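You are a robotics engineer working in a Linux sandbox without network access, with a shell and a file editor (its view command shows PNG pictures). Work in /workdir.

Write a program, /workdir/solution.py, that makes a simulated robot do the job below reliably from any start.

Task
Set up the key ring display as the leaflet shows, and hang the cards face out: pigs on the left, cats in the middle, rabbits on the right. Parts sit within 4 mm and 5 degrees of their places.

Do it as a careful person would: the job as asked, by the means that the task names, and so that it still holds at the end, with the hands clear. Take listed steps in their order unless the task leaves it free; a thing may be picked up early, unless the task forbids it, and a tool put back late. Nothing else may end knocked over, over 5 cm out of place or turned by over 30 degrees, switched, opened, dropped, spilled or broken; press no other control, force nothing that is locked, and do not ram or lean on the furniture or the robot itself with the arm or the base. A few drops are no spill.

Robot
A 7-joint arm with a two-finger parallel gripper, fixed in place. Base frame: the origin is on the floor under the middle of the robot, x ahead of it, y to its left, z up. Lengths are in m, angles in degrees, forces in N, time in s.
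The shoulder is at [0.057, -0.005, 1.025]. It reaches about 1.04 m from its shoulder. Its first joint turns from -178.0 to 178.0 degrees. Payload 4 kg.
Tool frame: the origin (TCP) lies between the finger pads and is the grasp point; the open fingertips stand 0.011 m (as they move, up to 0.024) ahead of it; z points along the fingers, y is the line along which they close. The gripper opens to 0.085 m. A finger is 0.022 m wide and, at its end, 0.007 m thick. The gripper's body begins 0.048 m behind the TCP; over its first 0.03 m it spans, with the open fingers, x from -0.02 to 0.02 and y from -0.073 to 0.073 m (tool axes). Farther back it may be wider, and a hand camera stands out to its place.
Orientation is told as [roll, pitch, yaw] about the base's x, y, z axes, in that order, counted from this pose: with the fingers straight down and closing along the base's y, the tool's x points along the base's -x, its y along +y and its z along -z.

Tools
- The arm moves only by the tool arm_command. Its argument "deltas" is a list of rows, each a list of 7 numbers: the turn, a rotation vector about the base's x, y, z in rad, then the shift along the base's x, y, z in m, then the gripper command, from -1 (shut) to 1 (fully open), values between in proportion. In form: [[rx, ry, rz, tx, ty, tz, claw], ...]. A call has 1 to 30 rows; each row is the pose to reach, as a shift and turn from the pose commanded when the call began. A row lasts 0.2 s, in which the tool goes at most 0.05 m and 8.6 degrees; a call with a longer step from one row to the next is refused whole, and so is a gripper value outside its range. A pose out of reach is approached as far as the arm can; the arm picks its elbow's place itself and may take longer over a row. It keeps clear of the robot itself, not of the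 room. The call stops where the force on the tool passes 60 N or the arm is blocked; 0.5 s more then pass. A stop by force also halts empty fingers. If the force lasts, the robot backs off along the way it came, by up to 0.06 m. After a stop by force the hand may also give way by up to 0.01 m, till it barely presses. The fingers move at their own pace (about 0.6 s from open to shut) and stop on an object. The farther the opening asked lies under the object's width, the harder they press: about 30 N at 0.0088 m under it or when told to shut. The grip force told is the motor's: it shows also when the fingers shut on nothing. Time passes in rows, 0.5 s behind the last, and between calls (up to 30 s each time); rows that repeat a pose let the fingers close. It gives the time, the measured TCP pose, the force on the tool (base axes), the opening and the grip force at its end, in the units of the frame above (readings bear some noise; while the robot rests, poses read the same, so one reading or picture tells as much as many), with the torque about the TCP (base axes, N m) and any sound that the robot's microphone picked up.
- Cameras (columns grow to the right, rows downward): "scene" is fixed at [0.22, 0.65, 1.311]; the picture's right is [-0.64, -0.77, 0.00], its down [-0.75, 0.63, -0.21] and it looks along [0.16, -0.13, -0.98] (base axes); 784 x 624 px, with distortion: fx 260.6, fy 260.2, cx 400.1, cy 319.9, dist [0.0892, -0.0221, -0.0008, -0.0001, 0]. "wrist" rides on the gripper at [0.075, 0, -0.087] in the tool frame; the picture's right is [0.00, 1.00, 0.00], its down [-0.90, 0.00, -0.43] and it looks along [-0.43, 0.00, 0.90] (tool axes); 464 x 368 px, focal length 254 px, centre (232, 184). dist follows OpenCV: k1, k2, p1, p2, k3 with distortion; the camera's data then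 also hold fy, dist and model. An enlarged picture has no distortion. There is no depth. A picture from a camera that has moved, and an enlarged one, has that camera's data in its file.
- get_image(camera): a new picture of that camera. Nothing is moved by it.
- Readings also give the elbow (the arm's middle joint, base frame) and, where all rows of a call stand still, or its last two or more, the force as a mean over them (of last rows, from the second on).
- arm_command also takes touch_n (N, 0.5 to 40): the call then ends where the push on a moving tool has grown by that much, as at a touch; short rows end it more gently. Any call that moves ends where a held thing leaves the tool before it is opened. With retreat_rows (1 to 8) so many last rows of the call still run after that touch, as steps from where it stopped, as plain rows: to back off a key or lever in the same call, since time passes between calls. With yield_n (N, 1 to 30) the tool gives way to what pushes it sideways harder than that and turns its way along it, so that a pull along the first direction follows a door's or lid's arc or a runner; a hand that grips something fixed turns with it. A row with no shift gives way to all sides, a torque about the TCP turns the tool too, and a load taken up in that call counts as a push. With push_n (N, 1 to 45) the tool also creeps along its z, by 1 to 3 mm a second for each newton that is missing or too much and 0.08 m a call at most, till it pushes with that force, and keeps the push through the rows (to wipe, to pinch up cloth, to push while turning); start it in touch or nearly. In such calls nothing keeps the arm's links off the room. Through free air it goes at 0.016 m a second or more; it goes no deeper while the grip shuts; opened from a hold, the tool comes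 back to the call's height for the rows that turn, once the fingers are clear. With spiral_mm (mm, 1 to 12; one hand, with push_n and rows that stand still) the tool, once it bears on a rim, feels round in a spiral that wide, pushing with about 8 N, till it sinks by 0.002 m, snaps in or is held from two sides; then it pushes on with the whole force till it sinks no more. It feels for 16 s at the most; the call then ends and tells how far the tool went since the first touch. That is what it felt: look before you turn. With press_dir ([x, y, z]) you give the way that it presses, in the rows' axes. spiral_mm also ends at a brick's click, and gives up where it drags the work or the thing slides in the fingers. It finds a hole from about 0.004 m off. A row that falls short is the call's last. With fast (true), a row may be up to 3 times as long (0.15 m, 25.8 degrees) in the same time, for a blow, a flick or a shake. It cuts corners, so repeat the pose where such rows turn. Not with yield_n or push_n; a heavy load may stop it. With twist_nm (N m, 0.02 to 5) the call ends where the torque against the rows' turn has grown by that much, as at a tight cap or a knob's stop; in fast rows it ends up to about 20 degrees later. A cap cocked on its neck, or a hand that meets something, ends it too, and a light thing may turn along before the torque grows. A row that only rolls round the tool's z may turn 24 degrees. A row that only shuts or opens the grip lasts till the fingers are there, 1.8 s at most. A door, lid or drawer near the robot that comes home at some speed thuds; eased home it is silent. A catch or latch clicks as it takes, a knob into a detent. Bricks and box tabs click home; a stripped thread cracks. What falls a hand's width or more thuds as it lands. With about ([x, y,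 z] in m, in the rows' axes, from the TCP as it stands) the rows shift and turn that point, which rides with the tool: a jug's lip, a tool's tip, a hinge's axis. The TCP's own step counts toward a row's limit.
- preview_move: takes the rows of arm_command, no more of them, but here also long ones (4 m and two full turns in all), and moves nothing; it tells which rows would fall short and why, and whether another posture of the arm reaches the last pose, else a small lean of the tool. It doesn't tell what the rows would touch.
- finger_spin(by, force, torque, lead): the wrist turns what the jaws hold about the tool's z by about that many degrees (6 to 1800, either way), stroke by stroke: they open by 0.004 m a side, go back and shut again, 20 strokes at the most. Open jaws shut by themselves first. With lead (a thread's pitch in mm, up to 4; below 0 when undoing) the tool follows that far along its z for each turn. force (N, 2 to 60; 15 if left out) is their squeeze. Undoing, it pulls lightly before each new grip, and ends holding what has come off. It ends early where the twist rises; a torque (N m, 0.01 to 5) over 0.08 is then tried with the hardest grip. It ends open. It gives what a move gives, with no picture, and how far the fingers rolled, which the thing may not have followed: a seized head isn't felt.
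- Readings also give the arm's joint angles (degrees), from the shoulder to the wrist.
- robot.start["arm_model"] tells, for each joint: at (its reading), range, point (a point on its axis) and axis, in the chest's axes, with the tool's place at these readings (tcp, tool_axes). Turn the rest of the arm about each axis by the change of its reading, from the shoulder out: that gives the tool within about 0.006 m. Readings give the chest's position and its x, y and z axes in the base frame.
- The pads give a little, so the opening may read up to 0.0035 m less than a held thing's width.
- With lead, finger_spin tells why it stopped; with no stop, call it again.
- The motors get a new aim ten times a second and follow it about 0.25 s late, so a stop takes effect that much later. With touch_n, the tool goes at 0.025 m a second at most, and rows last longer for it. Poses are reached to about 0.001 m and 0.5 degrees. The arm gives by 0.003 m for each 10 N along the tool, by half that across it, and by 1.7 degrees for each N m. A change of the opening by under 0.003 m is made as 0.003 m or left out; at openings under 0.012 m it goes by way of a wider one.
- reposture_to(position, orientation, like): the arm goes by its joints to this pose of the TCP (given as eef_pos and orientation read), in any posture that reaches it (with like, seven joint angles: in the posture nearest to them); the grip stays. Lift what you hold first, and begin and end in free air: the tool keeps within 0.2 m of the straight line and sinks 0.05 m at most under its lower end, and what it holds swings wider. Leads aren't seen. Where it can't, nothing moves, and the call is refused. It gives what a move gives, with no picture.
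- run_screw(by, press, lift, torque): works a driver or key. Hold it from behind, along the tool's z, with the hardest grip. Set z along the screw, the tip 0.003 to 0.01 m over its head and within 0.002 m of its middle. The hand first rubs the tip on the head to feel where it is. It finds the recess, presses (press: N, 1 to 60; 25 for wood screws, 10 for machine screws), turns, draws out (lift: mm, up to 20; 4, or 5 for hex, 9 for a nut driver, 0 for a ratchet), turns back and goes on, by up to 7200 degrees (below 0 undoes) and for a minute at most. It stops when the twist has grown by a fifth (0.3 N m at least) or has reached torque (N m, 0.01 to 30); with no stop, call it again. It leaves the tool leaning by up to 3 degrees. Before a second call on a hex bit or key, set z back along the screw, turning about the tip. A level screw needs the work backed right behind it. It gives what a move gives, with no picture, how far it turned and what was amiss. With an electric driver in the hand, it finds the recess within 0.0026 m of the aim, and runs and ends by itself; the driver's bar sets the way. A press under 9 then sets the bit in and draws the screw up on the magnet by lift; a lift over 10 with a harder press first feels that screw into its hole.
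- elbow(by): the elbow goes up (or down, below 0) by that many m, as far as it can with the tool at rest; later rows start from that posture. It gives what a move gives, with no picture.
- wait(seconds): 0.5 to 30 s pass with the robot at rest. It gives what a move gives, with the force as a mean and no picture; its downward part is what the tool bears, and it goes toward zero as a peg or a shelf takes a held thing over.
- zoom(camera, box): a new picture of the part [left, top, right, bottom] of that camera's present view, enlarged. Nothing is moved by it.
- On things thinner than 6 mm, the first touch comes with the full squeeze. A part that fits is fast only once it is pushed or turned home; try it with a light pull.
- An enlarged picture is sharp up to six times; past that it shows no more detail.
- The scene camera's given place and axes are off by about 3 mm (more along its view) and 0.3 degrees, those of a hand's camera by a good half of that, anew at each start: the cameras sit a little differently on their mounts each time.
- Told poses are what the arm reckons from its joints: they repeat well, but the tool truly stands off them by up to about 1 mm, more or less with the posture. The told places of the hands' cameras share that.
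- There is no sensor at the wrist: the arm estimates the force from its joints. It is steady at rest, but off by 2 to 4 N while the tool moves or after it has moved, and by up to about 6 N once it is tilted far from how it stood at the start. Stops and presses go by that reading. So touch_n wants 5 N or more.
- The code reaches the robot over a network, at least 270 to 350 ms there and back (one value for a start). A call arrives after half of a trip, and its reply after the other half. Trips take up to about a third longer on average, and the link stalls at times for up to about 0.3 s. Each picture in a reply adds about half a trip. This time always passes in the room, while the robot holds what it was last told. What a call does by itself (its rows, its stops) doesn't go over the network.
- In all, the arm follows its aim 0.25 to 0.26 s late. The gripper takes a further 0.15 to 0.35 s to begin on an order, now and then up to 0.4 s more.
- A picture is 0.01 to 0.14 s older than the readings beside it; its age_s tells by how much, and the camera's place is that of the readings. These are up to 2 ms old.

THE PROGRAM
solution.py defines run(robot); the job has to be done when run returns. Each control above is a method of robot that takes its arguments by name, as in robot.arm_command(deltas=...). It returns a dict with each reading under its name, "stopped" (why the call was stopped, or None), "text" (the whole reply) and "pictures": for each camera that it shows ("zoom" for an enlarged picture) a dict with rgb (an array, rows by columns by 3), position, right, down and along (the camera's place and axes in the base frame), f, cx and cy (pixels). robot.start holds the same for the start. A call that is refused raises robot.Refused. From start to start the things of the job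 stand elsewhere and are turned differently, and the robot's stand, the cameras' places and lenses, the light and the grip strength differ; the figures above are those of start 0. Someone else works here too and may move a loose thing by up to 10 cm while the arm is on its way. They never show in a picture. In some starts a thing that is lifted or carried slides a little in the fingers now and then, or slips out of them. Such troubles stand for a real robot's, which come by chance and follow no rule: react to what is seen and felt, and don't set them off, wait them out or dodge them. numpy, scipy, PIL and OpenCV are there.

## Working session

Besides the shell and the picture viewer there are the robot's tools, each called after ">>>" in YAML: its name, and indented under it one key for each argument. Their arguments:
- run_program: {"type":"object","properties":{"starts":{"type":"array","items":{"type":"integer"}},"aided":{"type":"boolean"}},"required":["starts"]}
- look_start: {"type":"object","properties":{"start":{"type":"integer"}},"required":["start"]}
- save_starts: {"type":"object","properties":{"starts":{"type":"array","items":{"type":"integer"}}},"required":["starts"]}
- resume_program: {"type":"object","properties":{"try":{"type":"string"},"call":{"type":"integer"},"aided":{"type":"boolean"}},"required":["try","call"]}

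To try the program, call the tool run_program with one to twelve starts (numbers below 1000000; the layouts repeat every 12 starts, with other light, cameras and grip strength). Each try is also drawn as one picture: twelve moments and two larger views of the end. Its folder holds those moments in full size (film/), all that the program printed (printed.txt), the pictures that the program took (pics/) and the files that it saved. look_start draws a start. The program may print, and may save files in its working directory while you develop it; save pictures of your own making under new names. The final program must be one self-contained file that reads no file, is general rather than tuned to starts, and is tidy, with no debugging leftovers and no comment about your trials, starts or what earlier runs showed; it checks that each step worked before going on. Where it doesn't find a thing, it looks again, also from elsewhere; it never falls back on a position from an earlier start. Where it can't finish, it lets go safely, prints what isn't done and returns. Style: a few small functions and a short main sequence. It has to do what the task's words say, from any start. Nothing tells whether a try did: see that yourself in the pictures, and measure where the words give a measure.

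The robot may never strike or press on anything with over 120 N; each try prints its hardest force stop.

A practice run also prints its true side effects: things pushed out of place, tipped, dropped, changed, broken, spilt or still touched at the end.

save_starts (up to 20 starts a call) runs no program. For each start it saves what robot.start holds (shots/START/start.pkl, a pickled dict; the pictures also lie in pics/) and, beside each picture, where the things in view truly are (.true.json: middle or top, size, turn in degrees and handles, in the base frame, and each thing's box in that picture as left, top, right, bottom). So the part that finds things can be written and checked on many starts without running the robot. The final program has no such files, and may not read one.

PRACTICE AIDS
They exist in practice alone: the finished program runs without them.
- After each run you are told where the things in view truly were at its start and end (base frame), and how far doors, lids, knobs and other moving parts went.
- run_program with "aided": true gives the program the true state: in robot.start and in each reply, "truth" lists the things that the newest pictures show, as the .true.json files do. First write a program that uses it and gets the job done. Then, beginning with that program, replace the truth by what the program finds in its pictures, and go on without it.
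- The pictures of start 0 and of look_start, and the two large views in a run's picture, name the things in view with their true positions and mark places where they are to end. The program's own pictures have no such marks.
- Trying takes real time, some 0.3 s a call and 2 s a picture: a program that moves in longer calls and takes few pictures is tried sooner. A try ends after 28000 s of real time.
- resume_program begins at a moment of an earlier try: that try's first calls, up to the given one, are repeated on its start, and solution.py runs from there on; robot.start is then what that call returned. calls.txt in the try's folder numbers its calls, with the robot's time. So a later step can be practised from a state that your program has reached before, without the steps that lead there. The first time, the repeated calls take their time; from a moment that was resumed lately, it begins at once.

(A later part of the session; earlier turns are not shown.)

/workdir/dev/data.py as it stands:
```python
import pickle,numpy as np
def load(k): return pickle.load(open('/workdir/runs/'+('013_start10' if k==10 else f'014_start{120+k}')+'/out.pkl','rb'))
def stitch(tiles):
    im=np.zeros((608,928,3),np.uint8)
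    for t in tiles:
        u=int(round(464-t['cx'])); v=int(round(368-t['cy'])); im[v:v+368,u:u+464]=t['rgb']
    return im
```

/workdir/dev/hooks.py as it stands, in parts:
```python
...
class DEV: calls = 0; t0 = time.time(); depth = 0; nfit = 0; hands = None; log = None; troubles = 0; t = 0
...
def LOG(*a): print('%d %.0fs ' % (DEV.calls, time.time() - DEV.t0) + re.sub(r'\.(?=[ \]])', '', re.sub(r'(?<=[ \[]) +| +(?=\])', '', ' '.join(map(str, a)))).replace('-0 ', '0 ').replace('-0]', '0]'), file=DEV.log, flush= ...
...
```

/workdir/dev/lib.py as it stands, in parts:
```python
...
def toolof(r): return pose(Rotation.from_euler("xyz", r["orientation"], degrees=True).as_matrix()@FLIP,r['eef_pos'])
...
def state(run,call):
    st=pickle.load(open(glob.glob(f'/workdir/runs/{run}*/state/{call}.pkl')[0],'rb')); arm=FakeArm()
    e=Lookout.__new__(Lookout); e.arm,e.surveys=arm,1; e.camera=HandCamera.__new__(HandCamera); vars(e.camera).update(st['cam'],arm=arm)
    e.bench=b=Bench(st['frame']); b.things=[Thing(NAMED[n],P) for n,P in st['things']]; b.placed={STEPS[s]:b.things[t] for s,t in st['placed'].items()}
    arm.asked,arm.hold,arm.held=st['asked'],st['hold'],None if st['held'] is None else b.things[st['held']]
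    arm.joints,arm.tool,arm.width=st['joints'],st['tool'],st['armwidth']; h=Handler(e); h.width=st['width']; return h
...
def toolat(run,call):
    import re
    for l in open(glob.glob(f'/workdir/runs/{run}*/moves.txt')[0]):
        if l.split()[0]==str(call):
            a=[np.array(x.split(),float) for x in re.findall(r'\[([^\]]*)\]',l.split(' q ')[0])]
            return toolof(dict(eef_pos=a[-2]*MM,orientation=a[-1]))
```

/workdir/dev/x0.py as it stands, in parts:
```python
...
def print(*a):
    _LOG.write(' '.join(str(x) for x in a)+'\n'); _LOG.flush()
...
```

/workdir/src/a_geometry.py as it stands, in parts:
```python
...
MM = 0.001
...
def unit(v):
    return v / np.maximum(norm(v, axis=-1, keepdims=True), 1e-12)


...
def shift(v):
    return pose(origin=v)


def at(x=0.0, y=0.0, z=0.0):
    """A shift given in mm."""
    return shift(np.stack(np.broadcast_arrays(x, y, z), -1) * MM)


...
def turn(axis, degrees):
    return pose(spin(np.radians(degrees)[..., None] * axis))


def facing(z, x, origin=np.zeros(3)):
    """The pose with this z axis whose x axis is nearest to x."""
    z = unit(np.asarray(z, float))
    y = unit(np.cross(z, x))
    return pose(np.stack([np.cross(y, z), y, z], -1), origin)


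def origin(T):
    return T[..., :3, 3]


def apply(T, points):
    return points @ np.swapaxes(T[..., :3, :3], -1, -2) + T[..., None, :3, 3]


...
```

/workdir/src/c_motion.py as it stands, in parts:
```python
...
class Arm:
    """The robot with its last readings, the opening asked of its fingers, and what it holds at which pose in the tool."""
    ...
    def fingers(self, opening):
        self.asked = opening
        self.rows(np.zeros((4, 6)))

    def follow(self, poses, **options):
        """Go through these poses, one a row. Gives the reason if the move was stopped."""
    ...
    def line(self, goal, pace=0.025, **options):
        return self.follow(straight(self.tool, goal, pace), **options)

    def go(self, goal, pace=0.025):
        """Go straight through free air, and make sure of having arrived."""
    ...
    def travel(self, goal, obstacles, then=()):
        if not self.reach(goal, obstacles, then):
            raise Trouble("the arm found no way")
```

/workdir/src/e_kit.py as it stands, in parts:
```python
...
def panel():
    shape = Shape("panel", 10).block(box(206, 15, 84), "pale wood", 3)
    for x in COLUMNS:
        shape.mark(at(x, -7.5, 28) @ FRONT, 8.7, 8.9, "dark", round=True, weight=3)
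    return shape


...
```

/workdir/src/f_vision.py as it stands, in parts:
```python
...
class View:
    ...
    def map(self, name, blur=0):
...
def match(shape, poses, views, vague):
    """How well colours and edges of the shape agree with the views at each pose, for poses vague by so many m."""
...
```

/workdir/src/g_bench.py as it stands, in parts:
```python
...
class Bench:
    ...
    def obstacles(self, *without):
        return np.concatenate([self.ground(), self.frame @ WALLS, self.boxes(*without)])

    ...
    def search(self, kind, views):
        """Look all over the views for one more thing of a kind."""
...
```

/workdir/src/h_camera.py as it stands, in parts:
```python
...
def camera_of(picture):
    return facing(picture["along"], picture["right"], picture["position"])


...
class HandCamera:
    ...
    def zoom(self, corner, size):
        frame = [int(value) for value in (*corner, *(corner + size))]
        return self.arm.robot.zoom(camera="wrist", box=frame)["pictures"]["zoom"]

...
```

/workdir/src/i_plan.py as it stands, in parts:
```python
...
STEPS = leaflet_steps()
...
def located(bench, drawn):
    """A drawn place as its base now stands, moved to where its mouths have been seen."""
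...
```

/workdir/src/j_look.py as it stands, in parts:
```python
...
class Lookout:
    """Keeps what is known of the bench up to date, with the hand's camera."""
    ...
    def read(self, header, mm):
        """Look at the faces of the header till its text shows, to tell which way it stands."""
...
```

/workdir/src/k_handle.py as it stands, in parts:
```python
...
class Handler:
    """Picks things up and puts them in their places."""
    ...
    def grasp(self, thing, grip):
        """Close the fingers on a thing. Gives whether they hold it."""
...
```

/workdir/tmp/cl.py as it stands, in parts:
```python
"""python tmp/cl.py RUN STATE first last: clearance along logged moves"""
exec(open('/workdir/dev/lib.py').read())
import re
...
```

```bash
cd /workdir; cat > tmp/pg.py <<'EOF'
import glob,re,sys,os
for run in sorted(glob.glob('/workdir/runs/%s*'%sys.argv[1])):
    out=[];cur=None
    for l in open(run+'/log.txt'):
        m=re.search(r'(put|reseat) step(\d+) peg',l)
        if m: out.append('\n   '+m[1][0]+m[2]+':')
        m=re.search(r'push left (\S+) yield (\S+)',l)
        if m and out: out.append('%s/%s'%(m[1],m[2]))
        if 'insert' in l and 'False' in l and out: out.append('X')
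        if 'PEGS' in l: last=l.split('PEGS')[1].strip()
    if out: print(os.path.basename(run),' '.join(out).replace('\n   ','| '),'\n    END',last)
EOF
python tmp/pg.py 054
```

```text
054_start17 | p8: 8.1/-0.4 3.2/-0.1 0.9/0.3 -0.3/0.4 -1.2/1.2 | p9: 10.2/2.1 7.8/0.3 3.4/0.1 0.3/0.4 0.2/0.5 -1.0/1.6 | p10: 7.6/-0.1 3.8/-0.1 0.0/0.1 -0.3/0.3 0.1/1.8 | p14: 7.5/-0.2 3.5/0.1 0.8/0.4 | p15: 8.3/0.1 2.9/0.3 0.4/0.3 | p16: 10.7/2.7 7.8/-0.1 2.9/-0.1 0.7/-0.0 
    END [-11.3 85] 87 [-10.6 85] 86 [-10.6 85] 86 [-9.2 170] 84 [-8.5 171] 81 [-9.2 170] 83
054_start18 | p8: 8.1/-0.1 4.0/0.3 -0.0/0.6 0.3/1.5 | p9: 8.4/0.0 3.1/-0.1 0.4/-0.1 -0.3/-0.1 0.6/2.4 | p10: 9.7/1.1 8.1/-0.2 3.7/-0.2 -0.1/-0.2 -0.9/0.3 -1.8/0.0 | p14: 7.3/-0.3 3.2/-0.1 0.0/-0.4 | p15: 8.6/-0.2 2.5/-0.5 1.0/-0.3 | p16: 7.3/-0.2 3.4/-0.1 0.3/-0.2 | r8: 2.6/-0.1 0.1/-0.5 | r10: 1.2/0.1 | r9: 2.8/-0.2 0.3/-0.1 | r14: 1.1/0.6 | r10: 3.1/0.1 0.9/-0.0 
    END [-11.2 85] 89 [-9.2 86] 85 [-7.4 86] 85 [-9.8 169] 86 [-10 169] 86 [-8.9 169] 86
054_start20 | p8: 8.0/0.3 2.8/-0.1 0.4/-0.0 -0.8/-0.1 -0.9/0.1 | p9: 8.4/0.2 2.9/0.1 0.6/0.1 0.3/0.7 0.4/2.7 | p10: 8.0/-0.1 3.7/0.3 0.0/-0.1 0.2/0.8 0.2/2.7 | p14: 10.3/2.4 8.2/0.1 3.1/0.1 -0.1/0.0 | p15: 7.7/0.0 3.7/0.3 0.2/0.6 | p16: 7.8/0.1 3.0/-0.0 1.1/0.1 | r8: -0.1/-0.1 | r9: 0.6/0.0 | r14: | r10: 0.9/0.3 | r8: -0.1/0.1 | r9: 0.9/0.2 
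    END [-8.2 86] 85 [-9.2 86] 86 [-9.5 85] 88 [-8.9 169] 86 [-8.5 169] 86 [-8 170] 85
054_start22 | p8: 8.6/-0.0 2.6/0.1 0.4/0.1 -0.5/0.3 -0.4/1.1 | p9: 8.3/0.0 2.9/-0.0 -0.0/-0.2 0.4/1.2 | p10: 7.8/0.3 4.2/0.2 -0.3/0.1 0.2/1.8 | p14: 10.5/2.2 8.1/0.2 3.5/0.3 0.5/0.5 | p15: 8.0/-0.1 3.5/-0.0 0.2/0.1 
    END [-9.5 85] 86 [-9.9 85] 86 [-9.5 85] 86 [-8.2 171] 81 [-8.5 170] 83
054_start33 | p8: 7.7/-0.1 3.1/0.1 1.5/0.1 0.5/1.4 | p9: 7.8/-0.0 3.4/-0.1 0.9/-0.1 0.6/0.8 0.1/2.2 | p10: 7.5/-0.1 3.2/-0.3 0.4/-0.1 0.3/1.4 | p14: 8.0/-0.2 3.1/-0.3 1.2/-0.3 | p15: 9.2/0.8 3.5/1.5 3.4/1.5 X 7.9/0.2 3.4/0.2 1.8/1.7 | r10: -0.1/-0.3 | p16: X X | p16: 7.7/0.0 3.2/-0.1 0.8/0.1 | r8: | r9: 4.0/0.7 3.9/3.7 -0.3/0.4 
    END [-7.8 86] 83 [-10.9 85] 87 [-8.2 170] 85 [-7.8 170] 83 [-8.1 170] 83
```

```bash
cd /workdir; export OMP_NUM_THREADS=1 OPENBLAS_NUM_THREADS=1; cat > tmp/t.py <<'EOF'
exec(open('/workdir/dev/lib.py').read())
import re,os
for run in sorted(glob.glob('/workdir/runs/054*')):
    r=os.path.basename(run); L=open(run+'/log.txt').read().split('\n'); put=None
    M={int(l.split()[0]):l for l in open(run+'/moves.txt')}
    for l in L:
        m=re.match(r'(\d+) \S+ put step(\d+) peg',l)
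        if m: put=int(m[1]); step=int(m[2]); h=state(r,put); pl=located(h.bench,STEPS[step]); hold=h.arm.hold
        m=re.match(r'(\d+) \S+ push left (\S+) yield (\S+)',l)
        if m and put:
            c=int(m[1]); cs=[k for k in sorted(M) if k<c][-4:]
            T=[toolat(r,k) for k in cs]
            tip=min([at(z=25),at(z=-25)],key=lambda A:origin(T[-1]@hold@A)@pl.out)
            y=T[-1][:3,1]; y=unit(y-(y@pl.out)*pl.out); x=np.cross(y,pl.out)
            P=np.array([origin(t@hold@tip) for t in T])@np.array([y,x,pl.out]).T/MM
            print(r[-2:],step,m[2],m[3],' '.join(str(p.round(1)) for p in np.diff(P,axis=0)),'closing z %.1f'%y[2],'q',M[cs[-1]].split(' q ')[1].split(']')[0].replace('  ',' '))
            put=None
EOF
python tmp/t.py | sed 's/  */ /g'
```

```text
17 8 8.1 -0.4 [-0.7 1.4 -4.2] [-0.1 -0.4 -0.1] [ 0. 0. -7.1] closing z -0.5 q [ 86 37 0 125 -31 -37 -26
17 9 10.2 2.1 [-0.9 -0.4 -4.9] [ 0.4 0.4 -0.1] [ 0.1 -0.1 -8.1] closing z 0.3 q [ 89 37 0 102 56 39 -81
17 10 7.6 -0.1 [-0.6 0.7 -4.7] [-0.1 -0.5 0. ] [ 0.1 -0.5 -6.8] closing z 0.5 q [ 86 38 -5 105 67 48 -81
17 14 7.5 -0.2 [-0.4 1.2 -4.3] [-0.1 -0.1 -0.1] [ 0.7 0.1 -7.5] closing z -0.7 q [ 47 28 -32 120 -8 -13 -38
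17 15 8.3 0.1 [ 0.3 -0.9 -4.7] [0.3 0.1 0.2] [ 0.5 -0.5 -8.4] closing z 0.7 q [ 86 40 -22 102 82 73 -82
17 16 10.7 2.7 [-1. -0.8 -4.8] [ 0.1 -0. 0.1] [-0.3 -0.2 -8.5] closing z -0.5 q [ 33 21 -32 120 -27 2 -2
18 8 8.1 -0.1 [-0.5 -1.7 -5.3] [0.3 0.2 0. ] [-0.7 0.2 -7.1] closing z -0.3 q [ 87 36 3 122 -49 -32 0
18 9 8.4 0.0 [ 0.7 -0.7 -5.2] [-0.4 -0.1 -1. ] [-0.1 0.8 -6.9] closing z 0.5 q [ 88 41 0 98 57 50 -75
18 10 9.7 1.1 [-0. 0.1 -5. ] [-0.3 -0.3 0.1] [ 0.2 -0. -7.1] closing z 0.5 q [ 88 38 4 121 98 43 -115
18 14 7.3 -0.3 [ 0.9 0.3 -5.6] [-0.2 -0. 0.1] [-0.4 -0.3 -8.7] closing z 0.3 q [ 81 33 -11 90 50 54 -71
18 15 8.6 -0.2 [ 0.1 -1. -5.2] [-0.1 -0.3 -0.3] [-0.4 0.1 -6.4] closing z 0.5 q [ 87 34 -1 93 51 58 -63
18 16 7.3 -0.2 [-0. -1.4 -5.4] [-0.6 0.2 0.2] [-0.2 0. -9. ] closing z -0.2 q [ 18 27 -56 115 68 27 -87
20 8 8.0 0.3 [ 1.6 0.7 -5.1] [-0.1 -0.3 0.1] [-0.7 0.3 -7.4] closing z -0.0 q [ 87 35 1 122 -65 -33 28
20 9 8.4 0.2 [-0.7 0.5 -4. ] [-0.2 0. 0. ] [-0.3 -0.1 -8.4] closing z 0.5 q [ 86 38 -1 106 65 46 -79
20 10 8.0 -0.1 [ 0.8 -0.3 -5.5] [-0.2 -0. 0.1] [-0.2 -0.4 -7.4] closing z 0.7 q [ 86 41 0 110 73 53 -79
20 14 10.3 2.4 [ 1.1 -1. -4.6] [-0.1 0. 0.2] [ 0.9 0.6 -7.8] closing z 0.8 q [ 88 44 -20 102 84 80 -74
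20 15 7.7 0.0 [-0.2 -0.4 -4.7] [ 0.3 -0.6 0.2] [ 0. -0.1 -8.9] closing z -0.3 q [ 30 23 -44 116 62 21 -84
20 16 7.8 0.1 [ 0.7 1.1 -4.5] [-0.1 -0.9 0.3] [ 0.3 0.1 -9.4] closing z -0.2 q [ 48 15 -7 119 -12 11 -8
22 8 8.6 -0.0 [ 0.4 0.6 -5.8] [-0.4 -0.2 0.1] [ 0.3 0.3 -5.8] closing z 0.9 q [ 88 57 -15 112 96 84 -83
22 9 8.3 0.0 [-1.2 0.4 -5.9] [ 0.3 -0.2 0.1] [ 0.3 0. -6.9] closing z 1.0 q [ 95 60 0 119 98 79 -83
22 10 7.8 0.3 [-0.3 -0.9 -4.7] [0.1 0. 0.2] [ 0.9 -0.1 -8.4] closing z 0.8 q [ 85 45 2 116 84 58 -81
22 14 10.5 2.2 [ 0.1 -0.6 -5.2] [0.1 0.1 0.1] [-0.2 -0.3 -6.9] closing z -0.3 q [ 15 35 -70 116 79 37 -97
22 15 8.0 -0.1 [-0. -1.6 -5.3] [-0.1 0.1 0.2] [ 0. -0.5 -8.3] closing z -0.3 q [ 50 15 -4 119 -20 12 1
33 8 7.7 -0.1 [ 0.6 -0.5 -4.9] [0.2 0.2 0. ] [ 0.1 0.2 -9.1] closing z -0.5 q [ 88 38 1 124 -35 -36 -25
33 9 7.8 -0.0 [-0.4 -1.6 -4.3] [ 0.1 -0. -0.1] [ 0.3 -0.2 -8.9] closing z -0.0 q [ 90 36 2 121 -67 -33 29
33 10 7.5 -0.1 [-0.3 -1.3 -4.8] [0.4 0.1 0.8] [ 0.2 -0.2 -8.9] closing z 0.3 q [ 89 36 3 124 -71 -39 44
33 14 8.0 -0.2 [-0.4 0.4 -6. ] [0.4 0. 0.2] [ 0. -0.2 -7.9] closing z -0.7 q [ 45 28 -34 120 -16 -16 -31
33 15 9.2 0.8 [-0.3 0. -4.5] [ 1.2 -0.9 0.1] [ 0.1 -0.2 -6.8] closing z 0.8 q [ 90 45 -19 100 84 80 -74
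33 16 7.7 0.0 [-0.3 0.5 -4.6] [0.1 0.1 0.1] [-0.6 -0.4 -8.5] closing z -0.5 q [ 61 18 5 121 -85 15 51
```

```bash
cd /workdir; export OMP_NUM_THREADS=1 OPENBLAS_NUM_THREADS=1; cat > tmp/t.py <<'EOF'
import re,numpy as np
np.set_printoptions(linewidth=200,suppress=True,precision=1)
def rows(run,a,b):
    cmd=None
    for l in open(f'/workdir/runs/{run}/moves.txt'):
        c=int(l.split()[0])
        if a<=c<=b:
            A=[np.array(x.split(),float) for x in re.findall(r'\[([^\]]*)\]',l.split(' q ')[0])]
            if len(A)==2 or cmd is None: cmd=A[-2].copy(); d=None
            else: d=A[0]; cmd=cmd+d
            print(c,l.split()[1:4],d,'e',A[-2]-cmd,A[-1])
import subprocess
for run,step in (('054_start20',14),('054_start22',10),('054_start18',9)):
    L=open(f'/workdir/runs/{run}/log.txt').read()
    a=int(re.search(r'(\d+) \S+ put step%d '%step,L)[1]); rows(run,a+1,a+26); print()
EOF
python tmp/t.py | sed 's/  */ /g; s/[,\x27]//g'
```

```text
666 [rep 0 dt5.4] None e [0. 0. 0.] [ 46.7 -22.8 -120.9]
667 [rep 0 dt2.9] None e [0. 0. 0.] [ 63.4 18.7 -85.1]
671 [arm 4 dt4.0] [ 61.4 -28.6 -22.4] e [ 0.5 -0.6 0.5] [ 64.8 13.6 -69.4]
673 [arm 4 dt2.1] [-61.9 29.2 21.9] e [ 0.1 -0.6 0. ] [ 63.8 18.7 -85. ]
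674 [arm 2 dt1.6] [25.1 20.6 -5.8] e [ 0.4 -0.3 -0.1] [ 63. 18.7 -85.5]
676 [arm 1 dt1.8] [ 3.5 3.3 -0.8] e [-0.1 -0.1 0.4] [ 63.8 18.8 -85.3]
677 [arm 4 dt1.6] [0. 0. 0.] e [-0.2 -0.3 0.3] [ 63.8 18.8 -85.2]
679 [arm 7 dt2.9] [ 5.6 5.1 -1.6] e [ 0.5 -0.8 0.7] [ 63.8 18.8 -85.3]
681 [arm 30 dt7.6] [0. 0. 0.] e [ 0.2 -0.9 0.4] [ 63.8 18.8 -85.2]
683 [arm 5 dt2.5] [ 3.8 3.5 -1.1] e [-0.1 -0.7 0.5] [ 63.8 18.8 -85.3]
685 [arm 3 dt2.2] [ 1.9 1.8 -0.6] e [ 0.2 -0.5 0.4] [ 63.8 18.8 -85.2]
687 [arm 4 dt2.8] [0. 0. 0.] e [ 0. -0.6 0.4] [ 63.8 18.8 -85.2]
688 [arm 9 dt2.7] [-61.8 -15.2 29.3] e [ 0.2 -0.8 0. ] [ 63.8 18.8 -85.2]
691 [rep 0 dt4.1] None e [0. 0. 0.] [ 56.8 10.2 -83. ]

451 [rep 0 dt6.8] None e [0. 0. 0.] [ 37.3 -5.1 -178.4]
452 [rep 0 dt2.4] None e [0. 0. 0.] [ 70.4 -12.9 -140.4]
453 [rep 0 dt2.5] None e [0. 0. 0.] [ 59.7 11. -97.3]
457 [arm 5 dt4.2] [ 18.5 -30.3 -13.5] e [ 0.8 -0.7 -0.1] [ 70.7 25.6 -81.9]
459 [arm 5 dt2.3] [-19.3 31. 13.6] e [ 0.3 -0.9 0.5] [ 59.7 11.1 -97.4]
460 [arm 2 dt1.6] [24.2 20.9 -6.4] e [ 0.8 -1. 0.3] [ 59.3 11.1 -97.1]
462 [arm 1 dt1.6] [ 3.2 3.1 -0.3] e [ 0.3 -0.2 -0.3] [ 59.4 11.1 -97.1]
463 [arm 4 dt2.1] [0. 0. 0.] e [ 0.2 -0.4 -0.2] [ 59.4 11.1 -97.1]
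465 [arm 7 dt2.8] [ 5.6 5.4 -1.6] e [ 0.9 -0.3 0.5] [ 59.4 11.1 -97.1]
467 [arm 5 dt2.7] [ 3.4 3.3 -1. ] e [-0.2 -0.9 0.6] [ 59.4 11.1 -97.1]
469 [arm 4 dt2.3] [ 2.7 2.5 -0.8] e [ 0.5 -0.9 0.6] [ 59.4 11.1 -97. ]
471 [arm 2 dt1.8] [ 1.1 1. -0.3] e [ 0.1 -0.8 0.7] [ 59.4 11.1 -97.2]
473 [arm 4 dt2.6] [0. 0. 0.] e [ 0.1 -0.7 0.8] [ 59.4 11.1 -97.1]
474 [arm 9 dt2.6] [-60.6 0.6 35. ] e [-0.2 -0.2 0.1] [ 59.4 11.1 -97.1]

462 [rep 0 dt5.9] None e [0. 0. 0.] [ 29. 16. -145.3]
463 [rep 0 dt1.9] None e [0. 0. 0.] [ 33.2 26.6 -116.9]
467 [arm 4 dt4.0] [ 8.1 -44.1 -17.6] e [0.6 0.4 0.5] [ 48. 37.6 -111. ]
469 [arm 4 dt2.2] [-8.7 43.7 17.1] e [0.6 0.7 1.1] [ 33. 26.5 -116.9]
470 [arm 2 dt1.7] [24.8 20.1 -6.9] e [0.6 0.4 0.3] [ 33.3 26.9 -117. ]
472 [arm 1 dt1.7] [ 4.6 3.8 -0.1] e [ 0.2 -0.2 0.3] [ 33.3 26.9 -117. ]
473 [arm 4 dt1.7] [0. 0. 0.] e [0.8 0.8 0.3] [ 33.2 26.5 -117. ]
475 [arm 7 dt3.0] [ 5.4 4.5 -1.5] e [ 0.7 0.2 -0.4] [ 33.2 26.5 -116.9]
477 [arm 5 dt2.5] [ 4. 3.4 -1.1] e [ 0.7 0. -0.1] [ 33.2 26.5 -117. ]
479 [arm 3 dt2.2] [ 2. 1.7 -0.6] e [0.7 0.2 0.8] [ 33.2 26.5 -117. ]
481 [arm 1 dt1.8] [ 0.8 0.7 -0.2] e [0.2 0.1 0.6] [ 33.2 26.5 -117. ]
483 [arm 2 dt1.9] [ 1.1 1. -0.3] e [0.4 0.1 0.5] [ 33.2 26.4 -117. ]
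485 [arm 4 dt2.6] [0. 0. 0.] e [0.6 0.5 0.6] [ 33.2 26.5 -117. ]
486 [arm 9 dt2.7] [-46. -5.9 52.4] e [-0.1 -0. 0.7] [ 33.2 26.5 -117. ]
```

```bash
cd /workdir; export OMP_NUM_THREADS=1 OPENBLAS_NUM_THREADS=1; ls runs/054_start22/pics | sed -n 400,404p; sed -n 462,474p runs/054_start22/calls.txt | cut -c1-100; cat runs/054_start22/pics/$(ls runs/054_start22/pics | grep json | sed -n 200p) | tr -d ' \n' | cut -c1-500
```

```text
474_zoom.png
476_zoom.json
476_zoom.png
478_zoom.json
478_zoom.png
462 875.1 s arm_command
463 877.2 s arm_command
464 877.5 s zoom
465 880.0 s arm_command
466 880.4 s zoom
467 882.7 s arm_command
468 883.0 s zoom
469 885.0 s arm_command
470 885.3 s zoom
471 886.8 s arm_command
472 887.1 s zoom
473 889.4 s arm_command
474 892.0 s arm_command
{"position":[0.2263,0.4872,0.868],"right":[0.1557,0.1527,0.9759],"down":[-0.1994,-0.9628,0.1824],"along":[0.9675,-0.223,-0.1195],"f":254.0,"cx":232.0,"cy":184.0,"age_s":0.027}
```

```bash
cd /workdir; export OMP_NUM_THREADS=1 OPENBLAS_NUM_THREADS=1; cat > tmp/t.py <<'EOF'
exec(open('/workdir/dev/lib.py').read())
import os
r='054_start22'; M=sorted(int(l.split()[0]) for l in open(f'/workdir/runs/{r}/moves.txt'))
D=[]
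for c in range(300,720):
    f=f'/workdir/runs/{r}/pics/{c-1:03d}_zoom.json'
    if os.path.exists(f) and c-1 in M and c not in M:
        C=camera_of(json.load(open(f))); T=toolat(r,c-1); D.append(origin(inv(T)@C)/MM)
D=np.array(D); print(len(D),D.mean(0),D.std(0)); print(D[:6])
EOF
python tmp/t.py; ls runs/054_start22/pics | grep -c json;  awk '$1>=462 && $1<=474' runs/054_start22/moves.txt | cut -c1-20
```

```text
35 [-35.54 -13.27 -48.3 ] [158.61 210.74 177.73]
[[ 175.04 -496.46 -116.06]
 [ 162.65    2.74 -147.36]
 [ 104.47  135.4   131.19]
 [-102.79 -276.02 -245.8 ]
 [ -93.33 -340.51 -304.56]
 [  63.16  302.65   14.49]]
429
462 arm 1 dt1.6 [ 3.
463 arm 4 dt2.1 [0. 
465 arm 7 dt2.8 [ 5.
467 arm 5 dt2.7 [ 3.
469 arm 4 dt2.3 [ 2.
471 arm 2 dt1.8 [ 1.
473 arm 4 dt2.6 [0. 
474 arm 9 dt2.6 [-60
```

```bash
cd /workdir; export OMP_NUM_THREADS=1 OPENBLAS_NUM_THREADS=1; cat > tmp/t.py <<'EOF'
exec(open('/workdir/dev/lib.py').read())
import os
r='054_start22'; M=sorted(int(l.split()[0]) for l in open(f'/workdir/runs/{r}/moves.txt'))
zs=[int(l.split()[0]) for l in open(f'/workdir/runs/{r}/calls.txt') if 'zoom' in l]
fs=sorted(glob.glob(f'/workdir/runs/{r}/pics/*zoom.json'),key=lambda f:int(os.path.basename(f).split('_')[0])); print(len(zs),len(fs),zs[-3:],fs[-3:],zs[:3],fs[:3])
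D=[]
for c,f in zip(zs,fs):
    if c-1 in M and 300<c<720:
        C=camera_of(json.load(open(f))); T=toolat(r,c-1); D.append(origin(inv(T)@C)/MM)
D=np.array(D); print(len(D),np.median(D,0),D.std(0)); print(D[:8])
EOF
python tmp/t.py
```

```text
409 409 [1041, 1045, 1046] ['/workdir/runs/054_start22/pics/1102_zoom.json', '/workdir/runs/054_start22/pics/1107_zoom.json', '/workdir/runs/054_start22/pics/1108_zoom.json'] [2, 3, 4] ['/workdir/runs/054_start22/pics/003_zoom.json', '/workdir/runs/054_start22/pics/004_zoom.json', '/workdir/runs/054_start22/pics/005_zoom.json']
106 [ 74.87  -0.01 -86.94] [0.49 0.46 0.33]
[[ 74.98   0.15 -86.64]
 [ 74.8   -0.16 -87.09]
 [ 74.56   0.13 -86.44]
 [ 75.4    0.12 -87.2 ]
 [ 74.87   0.32 -86.73]
 [ 75.15   0.39 -86.61]
 [ 75.02   0.05 -86.86]
 [ 74.96  -0.23 -86.41]]
```

```bash
cd /workdir; sed -n 90,140p dev/hooks.py; cat dev/build.py; cat > dev/x_noise.py <<'EOF'
def experiment(hands):
    arm, cam = hands.arm, hands.camera; R = arm.robot
    T = hands.bench.frame @ at(290, -89, 100) @ facing(-Z + 0.5 * Y, X)
    arm.travel(T, hands.bench.obstacles()); out = []
    for k in range(24):
        d = [[0, 0, 0, 0, 0, 0]] * 4 if k % 3 == 2 else [[0, 0, 0, *(T[:3, 2] * 0.001 * j * (1 if k % 3 else -1))] for j in range(1, 5)]
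        r = R.arm_command(deltas=[[*map(float, s), 1.0] for s in d])
        Zs = [R.zoom(camera='wrist', box=[174, 60, 290, 152]) for _ in range(2)]
        out.append((r, Zs))
    pickle.dump(out, open('out.pkl', 'wb'))
EOF
```

```text
for n in ('park', 'free', 'reseat', 'set_down'): traced(Handler, n)
for n in ('grasp', 'insert'): traced(Handler, n, result=True)
for n in ('inspect',): traced(Lookout, n)
traced(None, 'set_plinth', True); traced(None, 'drag')
_lo, _hi, _li, _bo, _run = Lookout.look_over, Handler.__init__, Lookout.__init__, back_off, run
def lo(self):
    if CFG.pop('skip', 0): return
    len(self.bench.placed) > 8 and pegs(); LOG('look_over'); _lo(self); save('looked'); LOG('missing', [k.shape.name for k in self.bench.missing()], 'undone', [STEPS.index(s) for s in undone(self.bench)])
def hi(self, *a):
    _hi(self, *a); DEV.hands = self
    if 'state' in CFG: self.width = CFG['st']['width']
def li(self, arm):
    if 'state' in CFG: CFG['st'] = pickle.load(open(CFG['state'], 'rb')); vars(self).update(vars(restore(CFG['st'], arm)))
    else: _li(self, arm)
def back_off(*a):
    LOG('TROUBLE', repr(sys.exc_info()[1]), [f.name for f in traceback.extract_tb(sys.exc_info()[2]) if f.name != 'g'][1:]); DEV.troubles += 1; save('trouble')
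    if DEV.troubles > CFG.get('troubles', 99): raise Halt('troubles')
    _bo(*a)
Lookout.look_over, Handler.__init__, Lookout.__init__ = lo, hi, li
def run(robot):
    DEV.log, DEV.log2 = open('log.txt', 'w'), open('moves.txt', 'w'); os.makedirs('fits', exist_ok=True); os.makedirs('state', exist_ok=True); DEV.t0 = time.time(); DEV.calls = CFG.get('call', 0)
    try: _run(Proxy(robot))
    except Halt as e: print('halt', e)
    except Exception: LOG(traceback.format_exc()); print(traceback.format_exc()[-300:])
    LOG('END t', DEV.t); print('calls', DEV.calls, 'real', round(time.time() - DEV.t0), 'cpu', round(time.process_time()), 'troubles', DEV.troubles)
"""python dev/build.py [final] [key=value ..]   from=RUNDIR:CALL resumes"""
import sys,glob,re
src=''.join(open(f).read() for f in sorted(glob.glob('/workdir/src/*.py')))
if 'final' in sys.argv: src=re.sub(r'\n *FITLOG\(.*','',src)
else:
    cfg={a.split('=')[0]:a.split('=')[1] for a in sys.argv[1:]}; cfg={k:int(v) if v.lstrip('-').isdigit() else v for k,v in cfg.items()}
    if 'from' in cfg:
        r,c=cfg.pop('from').split(':'); cfg.update(state=glob.glob(f'/workdir/runs/{r}*/state/{c}.pkl')[0]); cfg.setdefault('call',int(c)); cfg.setdefault('skip',1)
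    src+='\nCFG = %r\n'%cfg+open('/workdir/dev/hooks.py').read()
    if 'exp' in cfg: src+=open(f'/workdir/dev/{cfg["exp"]}.py').read()
compile(src,'solution.py','exec'); open('/workdir/solution.py','w').write(src)
```

```bash
cd /workdir; cat >> dev/x_noise.py <<'EOF'
def _run(robot): experiment(Handler(Lookout(Arm(robot))))
EOF
python dev/build.py exp=x_noise && echo ok
```

```text
ok
```

>>> run_program:
  starts: [2]

```text
start 2: the program ran to its end; ended at 68 s after 74 calls; force stops 0; side effects: none; picture: runs/055_start2/film.png
truly, at the start (base frame, m): display plinth middle [0.329, 0.518, 0.764], turned -45.0 degrees; grooved post middle [-0.006, 0.593, 0.764], turned 37.0 degrees; grooved post middle [0.04, 0.639, 0.764], turned 37.0 degrees; peg panel middle [0.171, 0.777, 0.797], turned -45.0 degrees; dark wooden peg middle [0.392, 0.286, 0.78], turned -45.0 degrees; pig key ring card middle [0.569, 0.34, 0.792], turned -45.0 degrees; dark wooden peg middle [0.431, 0.247, 0.78], turned -45.0 degrees; cat key ring card middle [0.702, 0.295, 0.756], turned -131.0 degrees; dark wooden peg middle [0.47, 0.208, 0.78], turned -45.0 degrees; rabbit key ring card middle [0.512, 0.397, 0.792], turned -45.0 degrees; peg panel middle [0.132, 0.738, 0.797], turned -45.0 degrees; dark wooden peg middle [0.354, 0.248, 0.78], turned -45.0 degrees; pig key ring card middle [0.594, 0.196, 0.786], turned 118.0 degrees; dark wooden peg middle [0.393, 0.209, 0.78], turned -45.0 degrees; cat key ring card middle [0.463, 0.347, 0.792], turned -45.0 degrees; dark wooden peg middle [0.432, 0.17, 0.78], turned -45.0 degrees
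truly, at the end (base frame, m): display plinth middle [0.329, 0.518, 0.764], turned -45.0 degrees; grooved post middle [-0.006, 0.593, 0.764], turned 37.0 degrees; grooved post middle [0.04, 0.639, 0.764], turned 37.0 degrees; peg panel middle [0.171, 0.777, 0.797], turned -45.0 degrees; dark wooden peg middle [0.392, 0.286, 0.78], turned -45.0 degrees; pig key ring card middle [0.569, 0.34, 0.792], turned -45.0 degrees; dark wooden peg middle [0.431, 0.247, 0.78], turned -45.0 degrees; cat key ring card middle [0.702, 0.295, 0.756], turned -131.0 degrees; dark wooden peg middle [0.47, 0.208, 0.78], turned -45.0 degrees; rabbit key ring card middle [0.512, 0.397, 0.792], turned -45.0 degrees; peg panel middle [0.132, 0.738, 0.797], turned -45.0 degrees; dark wooden peg middle [0.354, 0.248, 0.78], turned -45.0 degrees; pig key ring card middle [0.594, 0.196, 0.786], turned 118.0 degrees; dark wooden peg middle [0.393, 0.209, 0.78], turned -45.0 degrees; cat key ring card middle [0.463, 0.347, 0.792], turned -45.0 degrees; dark wooden peg middle [0.432, 0.17, 0.78], turned -45.0 degrees
calls 74 real 43 cpu 5 troubles 0
```

```bash
cd /workdir; export OMP_NUM_THREADS=1 OPENBLAS_NUM_THREADS=1; cat > tmp/t.py <<'EOF'
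exec(open('/workdir/dev/lib.py').read())
o=pickle.load(open('/workdir/runs/055_start2/out.pkl','rb'))
print(o[0][1][0].keys())
p0=o[0][1][0]['pictures']['zoom']; C0=camera_of(p0); g0=cv2.cvtColor(p0['rgb'],cv2.COLOR_RGB2GRAY).astype(np.float32)
ray=C0[:3,:3]@np.array([(232-p0['cx'])/p0['f'],(184-p0['cy'])/p0['f'],1]); P=origin(C0)+ray*(0.7685-C0[2,3])/ray[2]; dist=norm(P-origin(C0)); s=dist/p0['f']/MM
print(dist,s)
def px(C): l=apply(inv(C),P[None])[0]; return l[:2]/l[2]*p0['f']
lens=inv(toolof(o[0][1][0]))@C0 if 'eef_pos' in o[0][1][0] else None
E=[]
for r,Zs in o:
    row=[]
    for z in Zs:
        p=z['pictures']['zoom']; g=cv2.cvtColor(p['rgb'],cv2.COLOR_RGB2GRAY).astype(np.float32)
        W=np.eye(2,3,dtype=np.float32); W[:,2]=px(camera_of(p))-px(C0); W=cv2.findTransformECC(g0,g,W,cv2.MOTION_AFFINE,(3,100,1e-6))[1]; real=W@[232,184,1]-[232,184]
        row+=[real*s,(px(camera_of(p))-px(C0))*s]
    row.append((px(toolof(r)@lens)-px(C0))*s); E.append(row)
    print(*[x.round(2) for x in row], (np.array(Zs[0]['eef_pos'])-r['eef_pos'])/MM,(np.array(Zs[1]['eef_pos'])-r['eef_pos'])/MM)
E=np.array(E); print('cam-real',(E[:,1]-E[:,0]).std(0),'move reply-real',(E[:,4]-E[:,0]).std(0),'real scatter',[E[k::3,0].std(0) for k in range(3)])
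EOF
python tmp/t.py | sed 's/  */ /g'
```

```text
dict_keys(['stopped', 'text', '4.00 times; it has an f, cx and cy of its own', 'pictures'])
0.18069440058669528 0.17781381675526003Traceback (most recent call last):
  File "/workdir/tmp/t.py", line 16, in <module>
    row.append((px(toolof(r)@lens)-px(C0))*s); E.append(row)
                   ~~~~~~~~~^~~~~
ValueError: matmul: Input operand 1 does not have enough dimensions (has 0, gufunc core with signature (n?,k),(k,m?)->(n?,m?) requires 1)
```

```bash
cd /workdir; export OMP_NUM_THREADS=1 OPENBLAS_NUM_THREADS=1; sed -i "s/^lens=.*/lens=inv(toolof(o[0][0]))@C0/; s/^    print(\*\[x.round(2) for x in row\].*/    len(E)<10 and print(*[x.round(2) for x in row])/" tmp/t.py; python tmp/t.py | sed 's/  */ /g'
```

```text
dict_keys(['stopped', 'text', '4.00 times; it has an f, cx and cy of its own', 'pictures'])
0.18069440058669528 0.17781381675526003
[ 0. -0.] [0. 0.] [-0.02 -0.01] [0.05 0.07] [-0. 0.]
[0.15 0.59] [0.19 0.43] [0.27 0.6 ] [0.29 0.42] [-0.19 0.43]
[0.23 0.61] [0.29 0.42] [0.25 0.62] [0.29 0.42] [-0.08 0.6 ]
[ 0.26 -0.09] [ 0.15 -0.07] [ 0.08 -0.11] [-0.01 -0.06] [0.13 0.01]
[-0.54 0.25] [-0.5 0.36] [-0.33 0.31] [-0.31 0.36] [-0.67 0.16]
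[-0.37 0.31] [-0.32 0.36] [-0.37 0.31] [-0.32 0.36] [-0.42 0.18]
[ 0.24 -0.07] [0.28 0. ] [ 0.09 -0.09] [ 0.13 -0. ] [ 0.32 -0.25]
[-0.11 0.26] [-0.08 0.36] [0.14 0.32] [0.19 0.43] [-0.31 0.21]
[0.14 0.32] [0.19 0.43] [0.14 0.32] [0.19 0.43] [-0.06 0.39]
cam-real [0.07 0.11] move reply-real [0.14 0.14] real scatter [array([0.18, 0.1 ]), array([0.25, 0.13]), array([0.24, 0.12])]
```

```bash
cd /workdir
for s in 18 20; do grep -E "PEGS|reseat|carry_out step1[1-9]|TROUBLE|insert|STOP" runs/054_start$s/log.txt | awk '$1>=560' | cut -c1-150 | awk '{$2=""; print}' | sed -e 's/carry_out //' -e 's/arm_command//' -e 's/STOP in row/S/' -e 's/the force on the tool cha.*//' | tr '\n' '|' | sed 's/|\([0-9]*  PEGS\)/\n\1/g'; echo; echo; done
```

```text
562  insert 0.0 -> True left -0.6
571  PEGS [-9 86] 84 [-8.5 86] 83 [-8 86] 83|571  step12 yellow card|599  insert 0.0 -> True left -0.9
609  PEGS [-9 86] 85 [-8.5 86] 84 [-8 86] 83|609  step13 blue card|645  insert 0.0 -> True left -0.1
657  PEGS [-9 86] 85 [-8.5 86] 85 [-8 86] 85|657  step14 peg|690  insert 0.0 -> True left 0.0
701  PEGS [-9 86] 85 [-8.5 86] 85 [-8 86] 85 [-8.4 171] 81|701  step15 peg|736  insert 0.0 -> True left 1.0
746  PEGS [-10.4 85] 86 [-9.2 86] 85 [-9.4 85] 86 [-8.4 171] 81 [-8.6 170] 82|746  step16 peg|776  insert 0.0 -> True left 0.3
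787  PEGS [-10.4 85] 87 [-9.9 85] 86 [-9.4 85] 86 [-8.4 171] 82 [-8.6 170] 83 [-8.9 170] 83|787  step17 pink card|799  TROUBLE Trouble('there is no place for the yellow card as it is held') ['carry_out', 'free', '<genexpr>', 'park', 'bring', 'plan_put']|804   27 F [-0.2 -0.4 -0.9] w76.0 S 21: |805   14 F [-1 0.4 0.2] w76.0 S 4: |806   13 F [0.2 -0.1 0.2] w76.0 S 3: 
809  PEGS [-11.2 85] 88 [-9.9 85] 86 [-9.4 85] 87 [-9 170] 82 [-8.6 170] 83 [-8.9 170] 83
874  PEGS [-11.2 85] 88 [-9.9 85] 86 [-9.4 85] 87 [-9 170] 82 [-8.6 170] 83 [-8.9 170] 83|874  step17 pink card|906  insert 0.0 -> True left -0.5|921  reseat step8 peg|936  reseat step10 peg
950  PEGS [-9 86] 85 [-12 84] 90 [-9.4 85] 86 [-9 170] 85 [-8.6 170] 83 [-8.3 170] 83|950  step18 yellow card|971  insert 0.0 -> True left -0.2|1004  insert 0.0 -> True left 0.1|1027  reseat step9 peg|1042  reseat step14 peg
1055  PEGS [-9.8 85] 86 [-7.8 86] 85 [-11.6 85] 89 [-8.4 170] 85 [-8.6 170] 85 [-8.1 170] 83|1055  step19 blue card|1073  insert 0.0 -> True left 0.0|1096  insert 0.0 -> True left 0.5|1132  insert 0.0 -> True left 0.7|1149  reseat step10 peg
1164  PEGS [-11.2 85] 89 [-9.2 86] 85 [-7.4 86] 85 [-9.8 169] 86 [-10 169] 86 [-8.9 169] 86|

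574  insert 0.0 -> True left -0.3
586  PEGS [-8.9 86] 85 [-7.8 86] 84 [-7.4 87] 81|586  step13 blue card|607  insert 0.0 -> True left 0.1|642  insert 0.0 -> True left -0.2
653  PEGS [-8.9 86] 85 [-7.8 86] 85 [-7.4 86] 83|653  step14 peg|686  insert 0.0 -> True left -0.1
701  PEGS [-8.9 85] 86 [-8.5 86] 85 [-7.4 86] 84 [-8.1 170] 83|701  step15 peg|733  insert 0.0 -> True left 0.2
744  PEGS [-10.3 85] 86 [-9.2 85] 86 [-8.1 86] 85 [-8.1 170] 83 [-7.7 171] 81|744  step16 peg|774  insert 0.0 -> True left 1.1|788  reseat step8 peg
801  PEGS [-9.6 86] 85 [-10.6 85] 87 [-8.8 85] 86 [-8.1 170] 83 [-7.7 171] 81 [-7.3 170] 83|801  step17 pink card|801  TROUBLE Trouble("the pink card can't be reached") ['carry_out', 'free']
802  PEGS [-9.6 86] 85 [-10.6 85] 87 [-8.8 85] 86 [-8.1 170] 83 [-7.7 171] 81 [-7.3 170] 83
858  PEGS [-9.6 86] 85 [-10.6 85] 87 [-8.8 85] 86 [-8.1 170] 83 [-7.7 171] 81 [-7.3 170] 83|858  step17 pink card|879   5 F [0.6 1.1 2.8] w76.0 S 5: |879  insert 0.0 -> True left 2.7|904  insert 0.0 -> True left 0.9|941  insert 0.0 -> True left -0.9|957  reseat step9 peg|969  reseat step14 peg
980  PEGS [-11.1 85] 87 [-9.2 85] 86 [-10.9 85] 89 [-8.2 170] 84 [-7.7 171] 81 [-8 170] 83|980  step18 yellow card|1009  insert 0.0 -> True left -0.6|1029  reseat step10 peg
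1042  PEGS [-11.1 85] 89 [-10 85] 87 [-8.8 86] 86 [-8.2 170] 85 [-7.7 170] 85 [-7.4 170] 83|1042  step19 blue card|1072  insert 0.0 -> True left -0.1|1100  insert 0.0 -> True left 0.6|1134  insert 0.0 -> True left -0.2|1156  reseat step8 peg|1168  reseat step9 peg
1181  PEGS [-8.2 86] 85 [-9.2 86] 86 [-9.5 85] 88 [-8.9 169] 86 [-8.5 169] 86 [-8 170] 85|
```

```bash
cd /workdir
cat > dev/x_creep.py <<'EOF'
def both(tag):
    T = DEV.hands.arm.robot.r.get_image(camera='scene')['truth']; DEV.calls += 1
    P = [t for t in T if 'plinth' in t['name']][0]; R = turn(Z, P['yaw'])[:3, :3]
    f = lambda w: [((np.array(t['centre']) - P['centre']) @ R / MM)[1] for t in T if w in t['name'] and t['centre'][2] > 0.81]
    LOG('CREEP', tag, 't %.0f' % DEV.t, np.round(f('wooden peg'), 1), np.round(f('card'), 1), 'mean %.2f' % np.mean(f('wooden peg') + f('card')), [t['yaw'] for t in T if 'card' in t['name'] and t['centre'][2] > 0.81])
def experiment(hands):
    arm, eyes, b = hands.arm, hands.eyes, hands.bench; R = arm.robot
    both('start'); arm.fingers(0)
    H = located(b, STEPS[5]).pose; T = H @ at(z=26) @ facing(-Z, X) @ at(z=-24)
    arm.travel(shift(0.05 * Z) @ T, eyes.obstacles(), [T]); eyes.follow(origin(H)); H = located(b, STEPS[5]).pose; T = H @ at(z=26) @ facing(-Z, X) @ at(z=-24)
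    arm.go(shift(0.005 * Z) @ T); both('above'); arm.line(shift(-0.003 * Z) @ T, MM, touch_n=5); both('touching')
    for k in range(3): R.wait(seconds=20); both('pressed 20 s')
    arm.go(shift(0.03 * Z) @ T); both('lifted')
    T = H @ at(y=-7.5 - 7.5, z=18) @ facing(-Z, X) @ at(z=-24); back = H[:3, 1]
    arm.go(shift(0.04 * Z - 0.01 * back) @ T); arm.go(shift(-0.005 * back) @ T); both('in front')
    for k in range(2):
        arm.line(shift(0.0025 * back) @ T, 1.2 * MM); both('tipped'); R.wait(seconds=30); both('held 30 s'); arm.line(shift(-0.005 * back) @ T, 1.2 * MM); both('let back')
def _run(robot): experiment(Handler(Lookout(Arm(robot))))
EOF
python dev/build.py exp=x_creep from=054_start20:653 && echo ok; grep -c . runs/054_start20/calls.txt; sed -n 652,655p runs/054_start20/calls.txt; awk '$1>=650 && $1<=656' runs/054_start20/moves.txt | cut -c1-30
```

```text
ok
1234
652 1276.2 s zoom
653 1276.8 s get_image
654 1283.9 s arm_command
655 1289.8 s reposture_to
654 arm 4 dt9.7 [0. 0. 0.] [26
655 rep 0 dt5.9  [120.  440.1 
656 rep 0 dt4.9  [ 172.3  236.
```

>>> resume_program:
  try: "054_start20"
  call: 653
  aided: true

```text
start 20: the program ran to its end; ended at 1421 s after 33 calls; force stops 0; side effects: none; picture: runs/056_start20/film.png
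truly, at the start (base frame, m): display plinth middle [0.226, 0.388, 0.764], turned -135.0 degrees; grooved post middle [-0.028, 0.565, 0.764], turned -127.0 degrees; grooved post middle [0.019, 0.61, 0.764], turned -127.0 degrees; peg panel middle [0.153, 0.744, 0.797], turned -46.0 degrees; dark wooden peg middle [0.361, 0.247, 0.78], turned -46.0 degrees; pig key ring card middle [0.657, 0.308, 0.746], turned 124.0 degrees; dark wooden peg middle [0.399, 0.207, 0.78], turned -46.0 degrees; cat key ring card middle [0.686, 0.247, 0.755], turned 20.0 degrees; dark wooden peg middle [0.437, 0.167, 0.78], turned -46.0 degrees; rabbit key ring card middle [0.508, 0.374, 0.761], turned -75.0 degrees; peg panel middle [0.114, 0.706, 0.797], turned -46.0 degrees; dark wooden peg middle [0.322, 0.21, 0.78], turned -46.0 degrees; pig key ring card middle [0.595, 0.132, 0.753], turned 135.0 degrees; dark wooden peg middle [0.36, 0.17, 0.78], turned -46.0 degrees; cat key ring card middle [0.417, 0.307, 0.761], turned 154.0 degrees; dark wooden peg middle [0.398, 0.13, 0.78], turned -46.0 degrees
truly, at the end (base frame, m): display plinth middle [0.329, 0.503, 0.764], turned -48.0 degrees; grooved post middle [0.264, 0.593, 0.866], turned -47.0 degrees; grooved post middle [0.413, 0.43, 0.866], turned 132.0 degrees; peg panel middle [0.34, 0.511, 0.905], turned -48.0 degrees; dark wooden peg middle [0.361, 0.247, 0.78], turned -46.0 degrees; pig key ring card middle [0.655, 0.307, 0.745], turned 125.0 degrees; dark wooden peg middle [0.399, 0.207, 0.78], turned -46.0 degrees; cat key ring card middle [0.69, 0.247, 0.754], turned 24.0 degrees; dark wooden peg middle [0.437, 0.167, 0.78], turned -46.0 degrees; rabbit key ring card middle [0.508, 0.374, 0.761], turned -74.0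 degrees; peg panel middle [0.339, 0.512, 0.821], turned -48.0 degrees; dark wooden peg middle [0.323, 0.497, 0.802], turned -104.0 degrees; pig key ring card middle [0.224, 0.489, 0.76], turned -33.0 degrees; dark wooden peg middle [0.283, 0.543, 0.803], turned -48.0 degrees; cat key ring card middle [0.271, 0.449, 0.763], turned -32.0 degrees; dark wooden peg middle [0.364, 0.452, 0.802], turned -138.0 degrees
  return _methods._mean(a, axis=axis, dtype=dtype,
  ret = ret.dtype.type(ret / rcount)
calls 686 real 123 cpu 4 troubles 0
```

```bash
cd /workdir; cut -c1-200 runs/056_start20/log.txt; cut -c1-200 runs/056_start20/moves.txt | head -3; grep -n "get_image" runs/054_start20/calls.txt | head -12 | tr '\n' ' '
```

```text
654 1s CREEP start t 0 [-7.8 -8.9 -7.4] [-20.2 -19.1] mean -12.68 [-47.0, -48.0]
659 9s fit#1 plinth [0.93 0.97] [0.4 0.2 -0.1] [-0.2 -0.2 -2] ERR [0.2 0.1 -2.2]
661 11s CREEP above t 1275 [-7.8 -8.9 -7.4] [-20.2 -19.1] mean -12.68 [-47.0, -48.0]
662 13s arm_command 9 F [0.3 0.3 3] w0.0 STOP in row 8: the force on the tool chan 
663 14s CREEP touching t 1278 [-7.8 -8.9 -7.4] [-20.2 -19.1] mean -12.68 [-47.0, -48.0]
665 25s CREEP pressed 20 s t 1300 [-7.8 -8.9 -7.4] [-20.2 -19.1] mean -12.68 [-47.0, -48.0]
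667 33s CREEP pressed 20 s t 1321 [-7.8 -8.9 -7.4] [-20.2 -19.1] mean -12.68 [-47.0, -48.0]
669 41s CREEP pressed 20 s t 1342 [-7.8 -8.9 -7.4] [-20.2 -19.1] mean -12.68 [-47.0, -48.0]
671 43s CREEP lifted t 1344 [-7.8 -8.9 -7.4] [-20.2 -19.1] mean -12.68 [-47.0, -48.0]
674 45s CREEP in front t 1347 [-7.8 -8.9 -7.4] [-20.2 -19.1] mean -12.68 [-47.0, -48.0]
676 48s CREEP tipped t 1350 [-7.1 -7.5 -6] [-18.8 -17.7] mean -11.40 [-47.0, -48.0]
678 80s CREEP held 30 s t 1381 [-8.5 -9.6 -8.8] [-20.2 -17.7] mean -12.95 [-47.0, -48.0]
680 84s CREEP let back t 1384 [-9.9 -11 -10.2] [-21.6 -19.1] mean -14.36 [-47.0, -48.0]
682 87s CREEP tipped t 1387 [-9.2 -10.3 -8.8] [-20.9 -19.1] mean -13.66 [-47.0, -48.0]
684 120s CREEP held 30 s t 1418 [-12.7] [] mean -12.71 []
686 123s CREEP let back t 1421 [] [] mean nan []
686 123s END t 1420.6
655 arm 4 dt1261.3 [0. 0. 0.] [262.4 444.5 904.7] [   6.2   48.8 -130. ] q [ 85  26   1 134 -59 -36  28] F [0.2 0.6 1. ] w0.0 
656 rep 0 dt5.6  [188.6 599.1 974.7] [ -31.9   -0.7 -170.7] q [ 74  28   6  93 -33  36 -37] F [0.  1.8 1. ] w0.0 
657 rep 0 dt4.7  [ 301.7  404.7 1137.8] [  8.5   0.6 131.9] q [  63   29   11   51   -7  108 -103] F [0.  1.7 1.1] w0.0 
347:347 661.1 s get_image 388:388 731.1 s get_image 428:428 796.2 s get_image 496:496 932.3 s get_image 586:586 1125.8 s get_image 653:653 1276.8 s get_image 701:701 1366.5 s get_image 744:744 1443.1 s get_image 801:801 1531.8 s get_image 802:802 1532.9 s get_image 858:858 1655.1 s get_image 980:980 1909.2 s get_image 
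```

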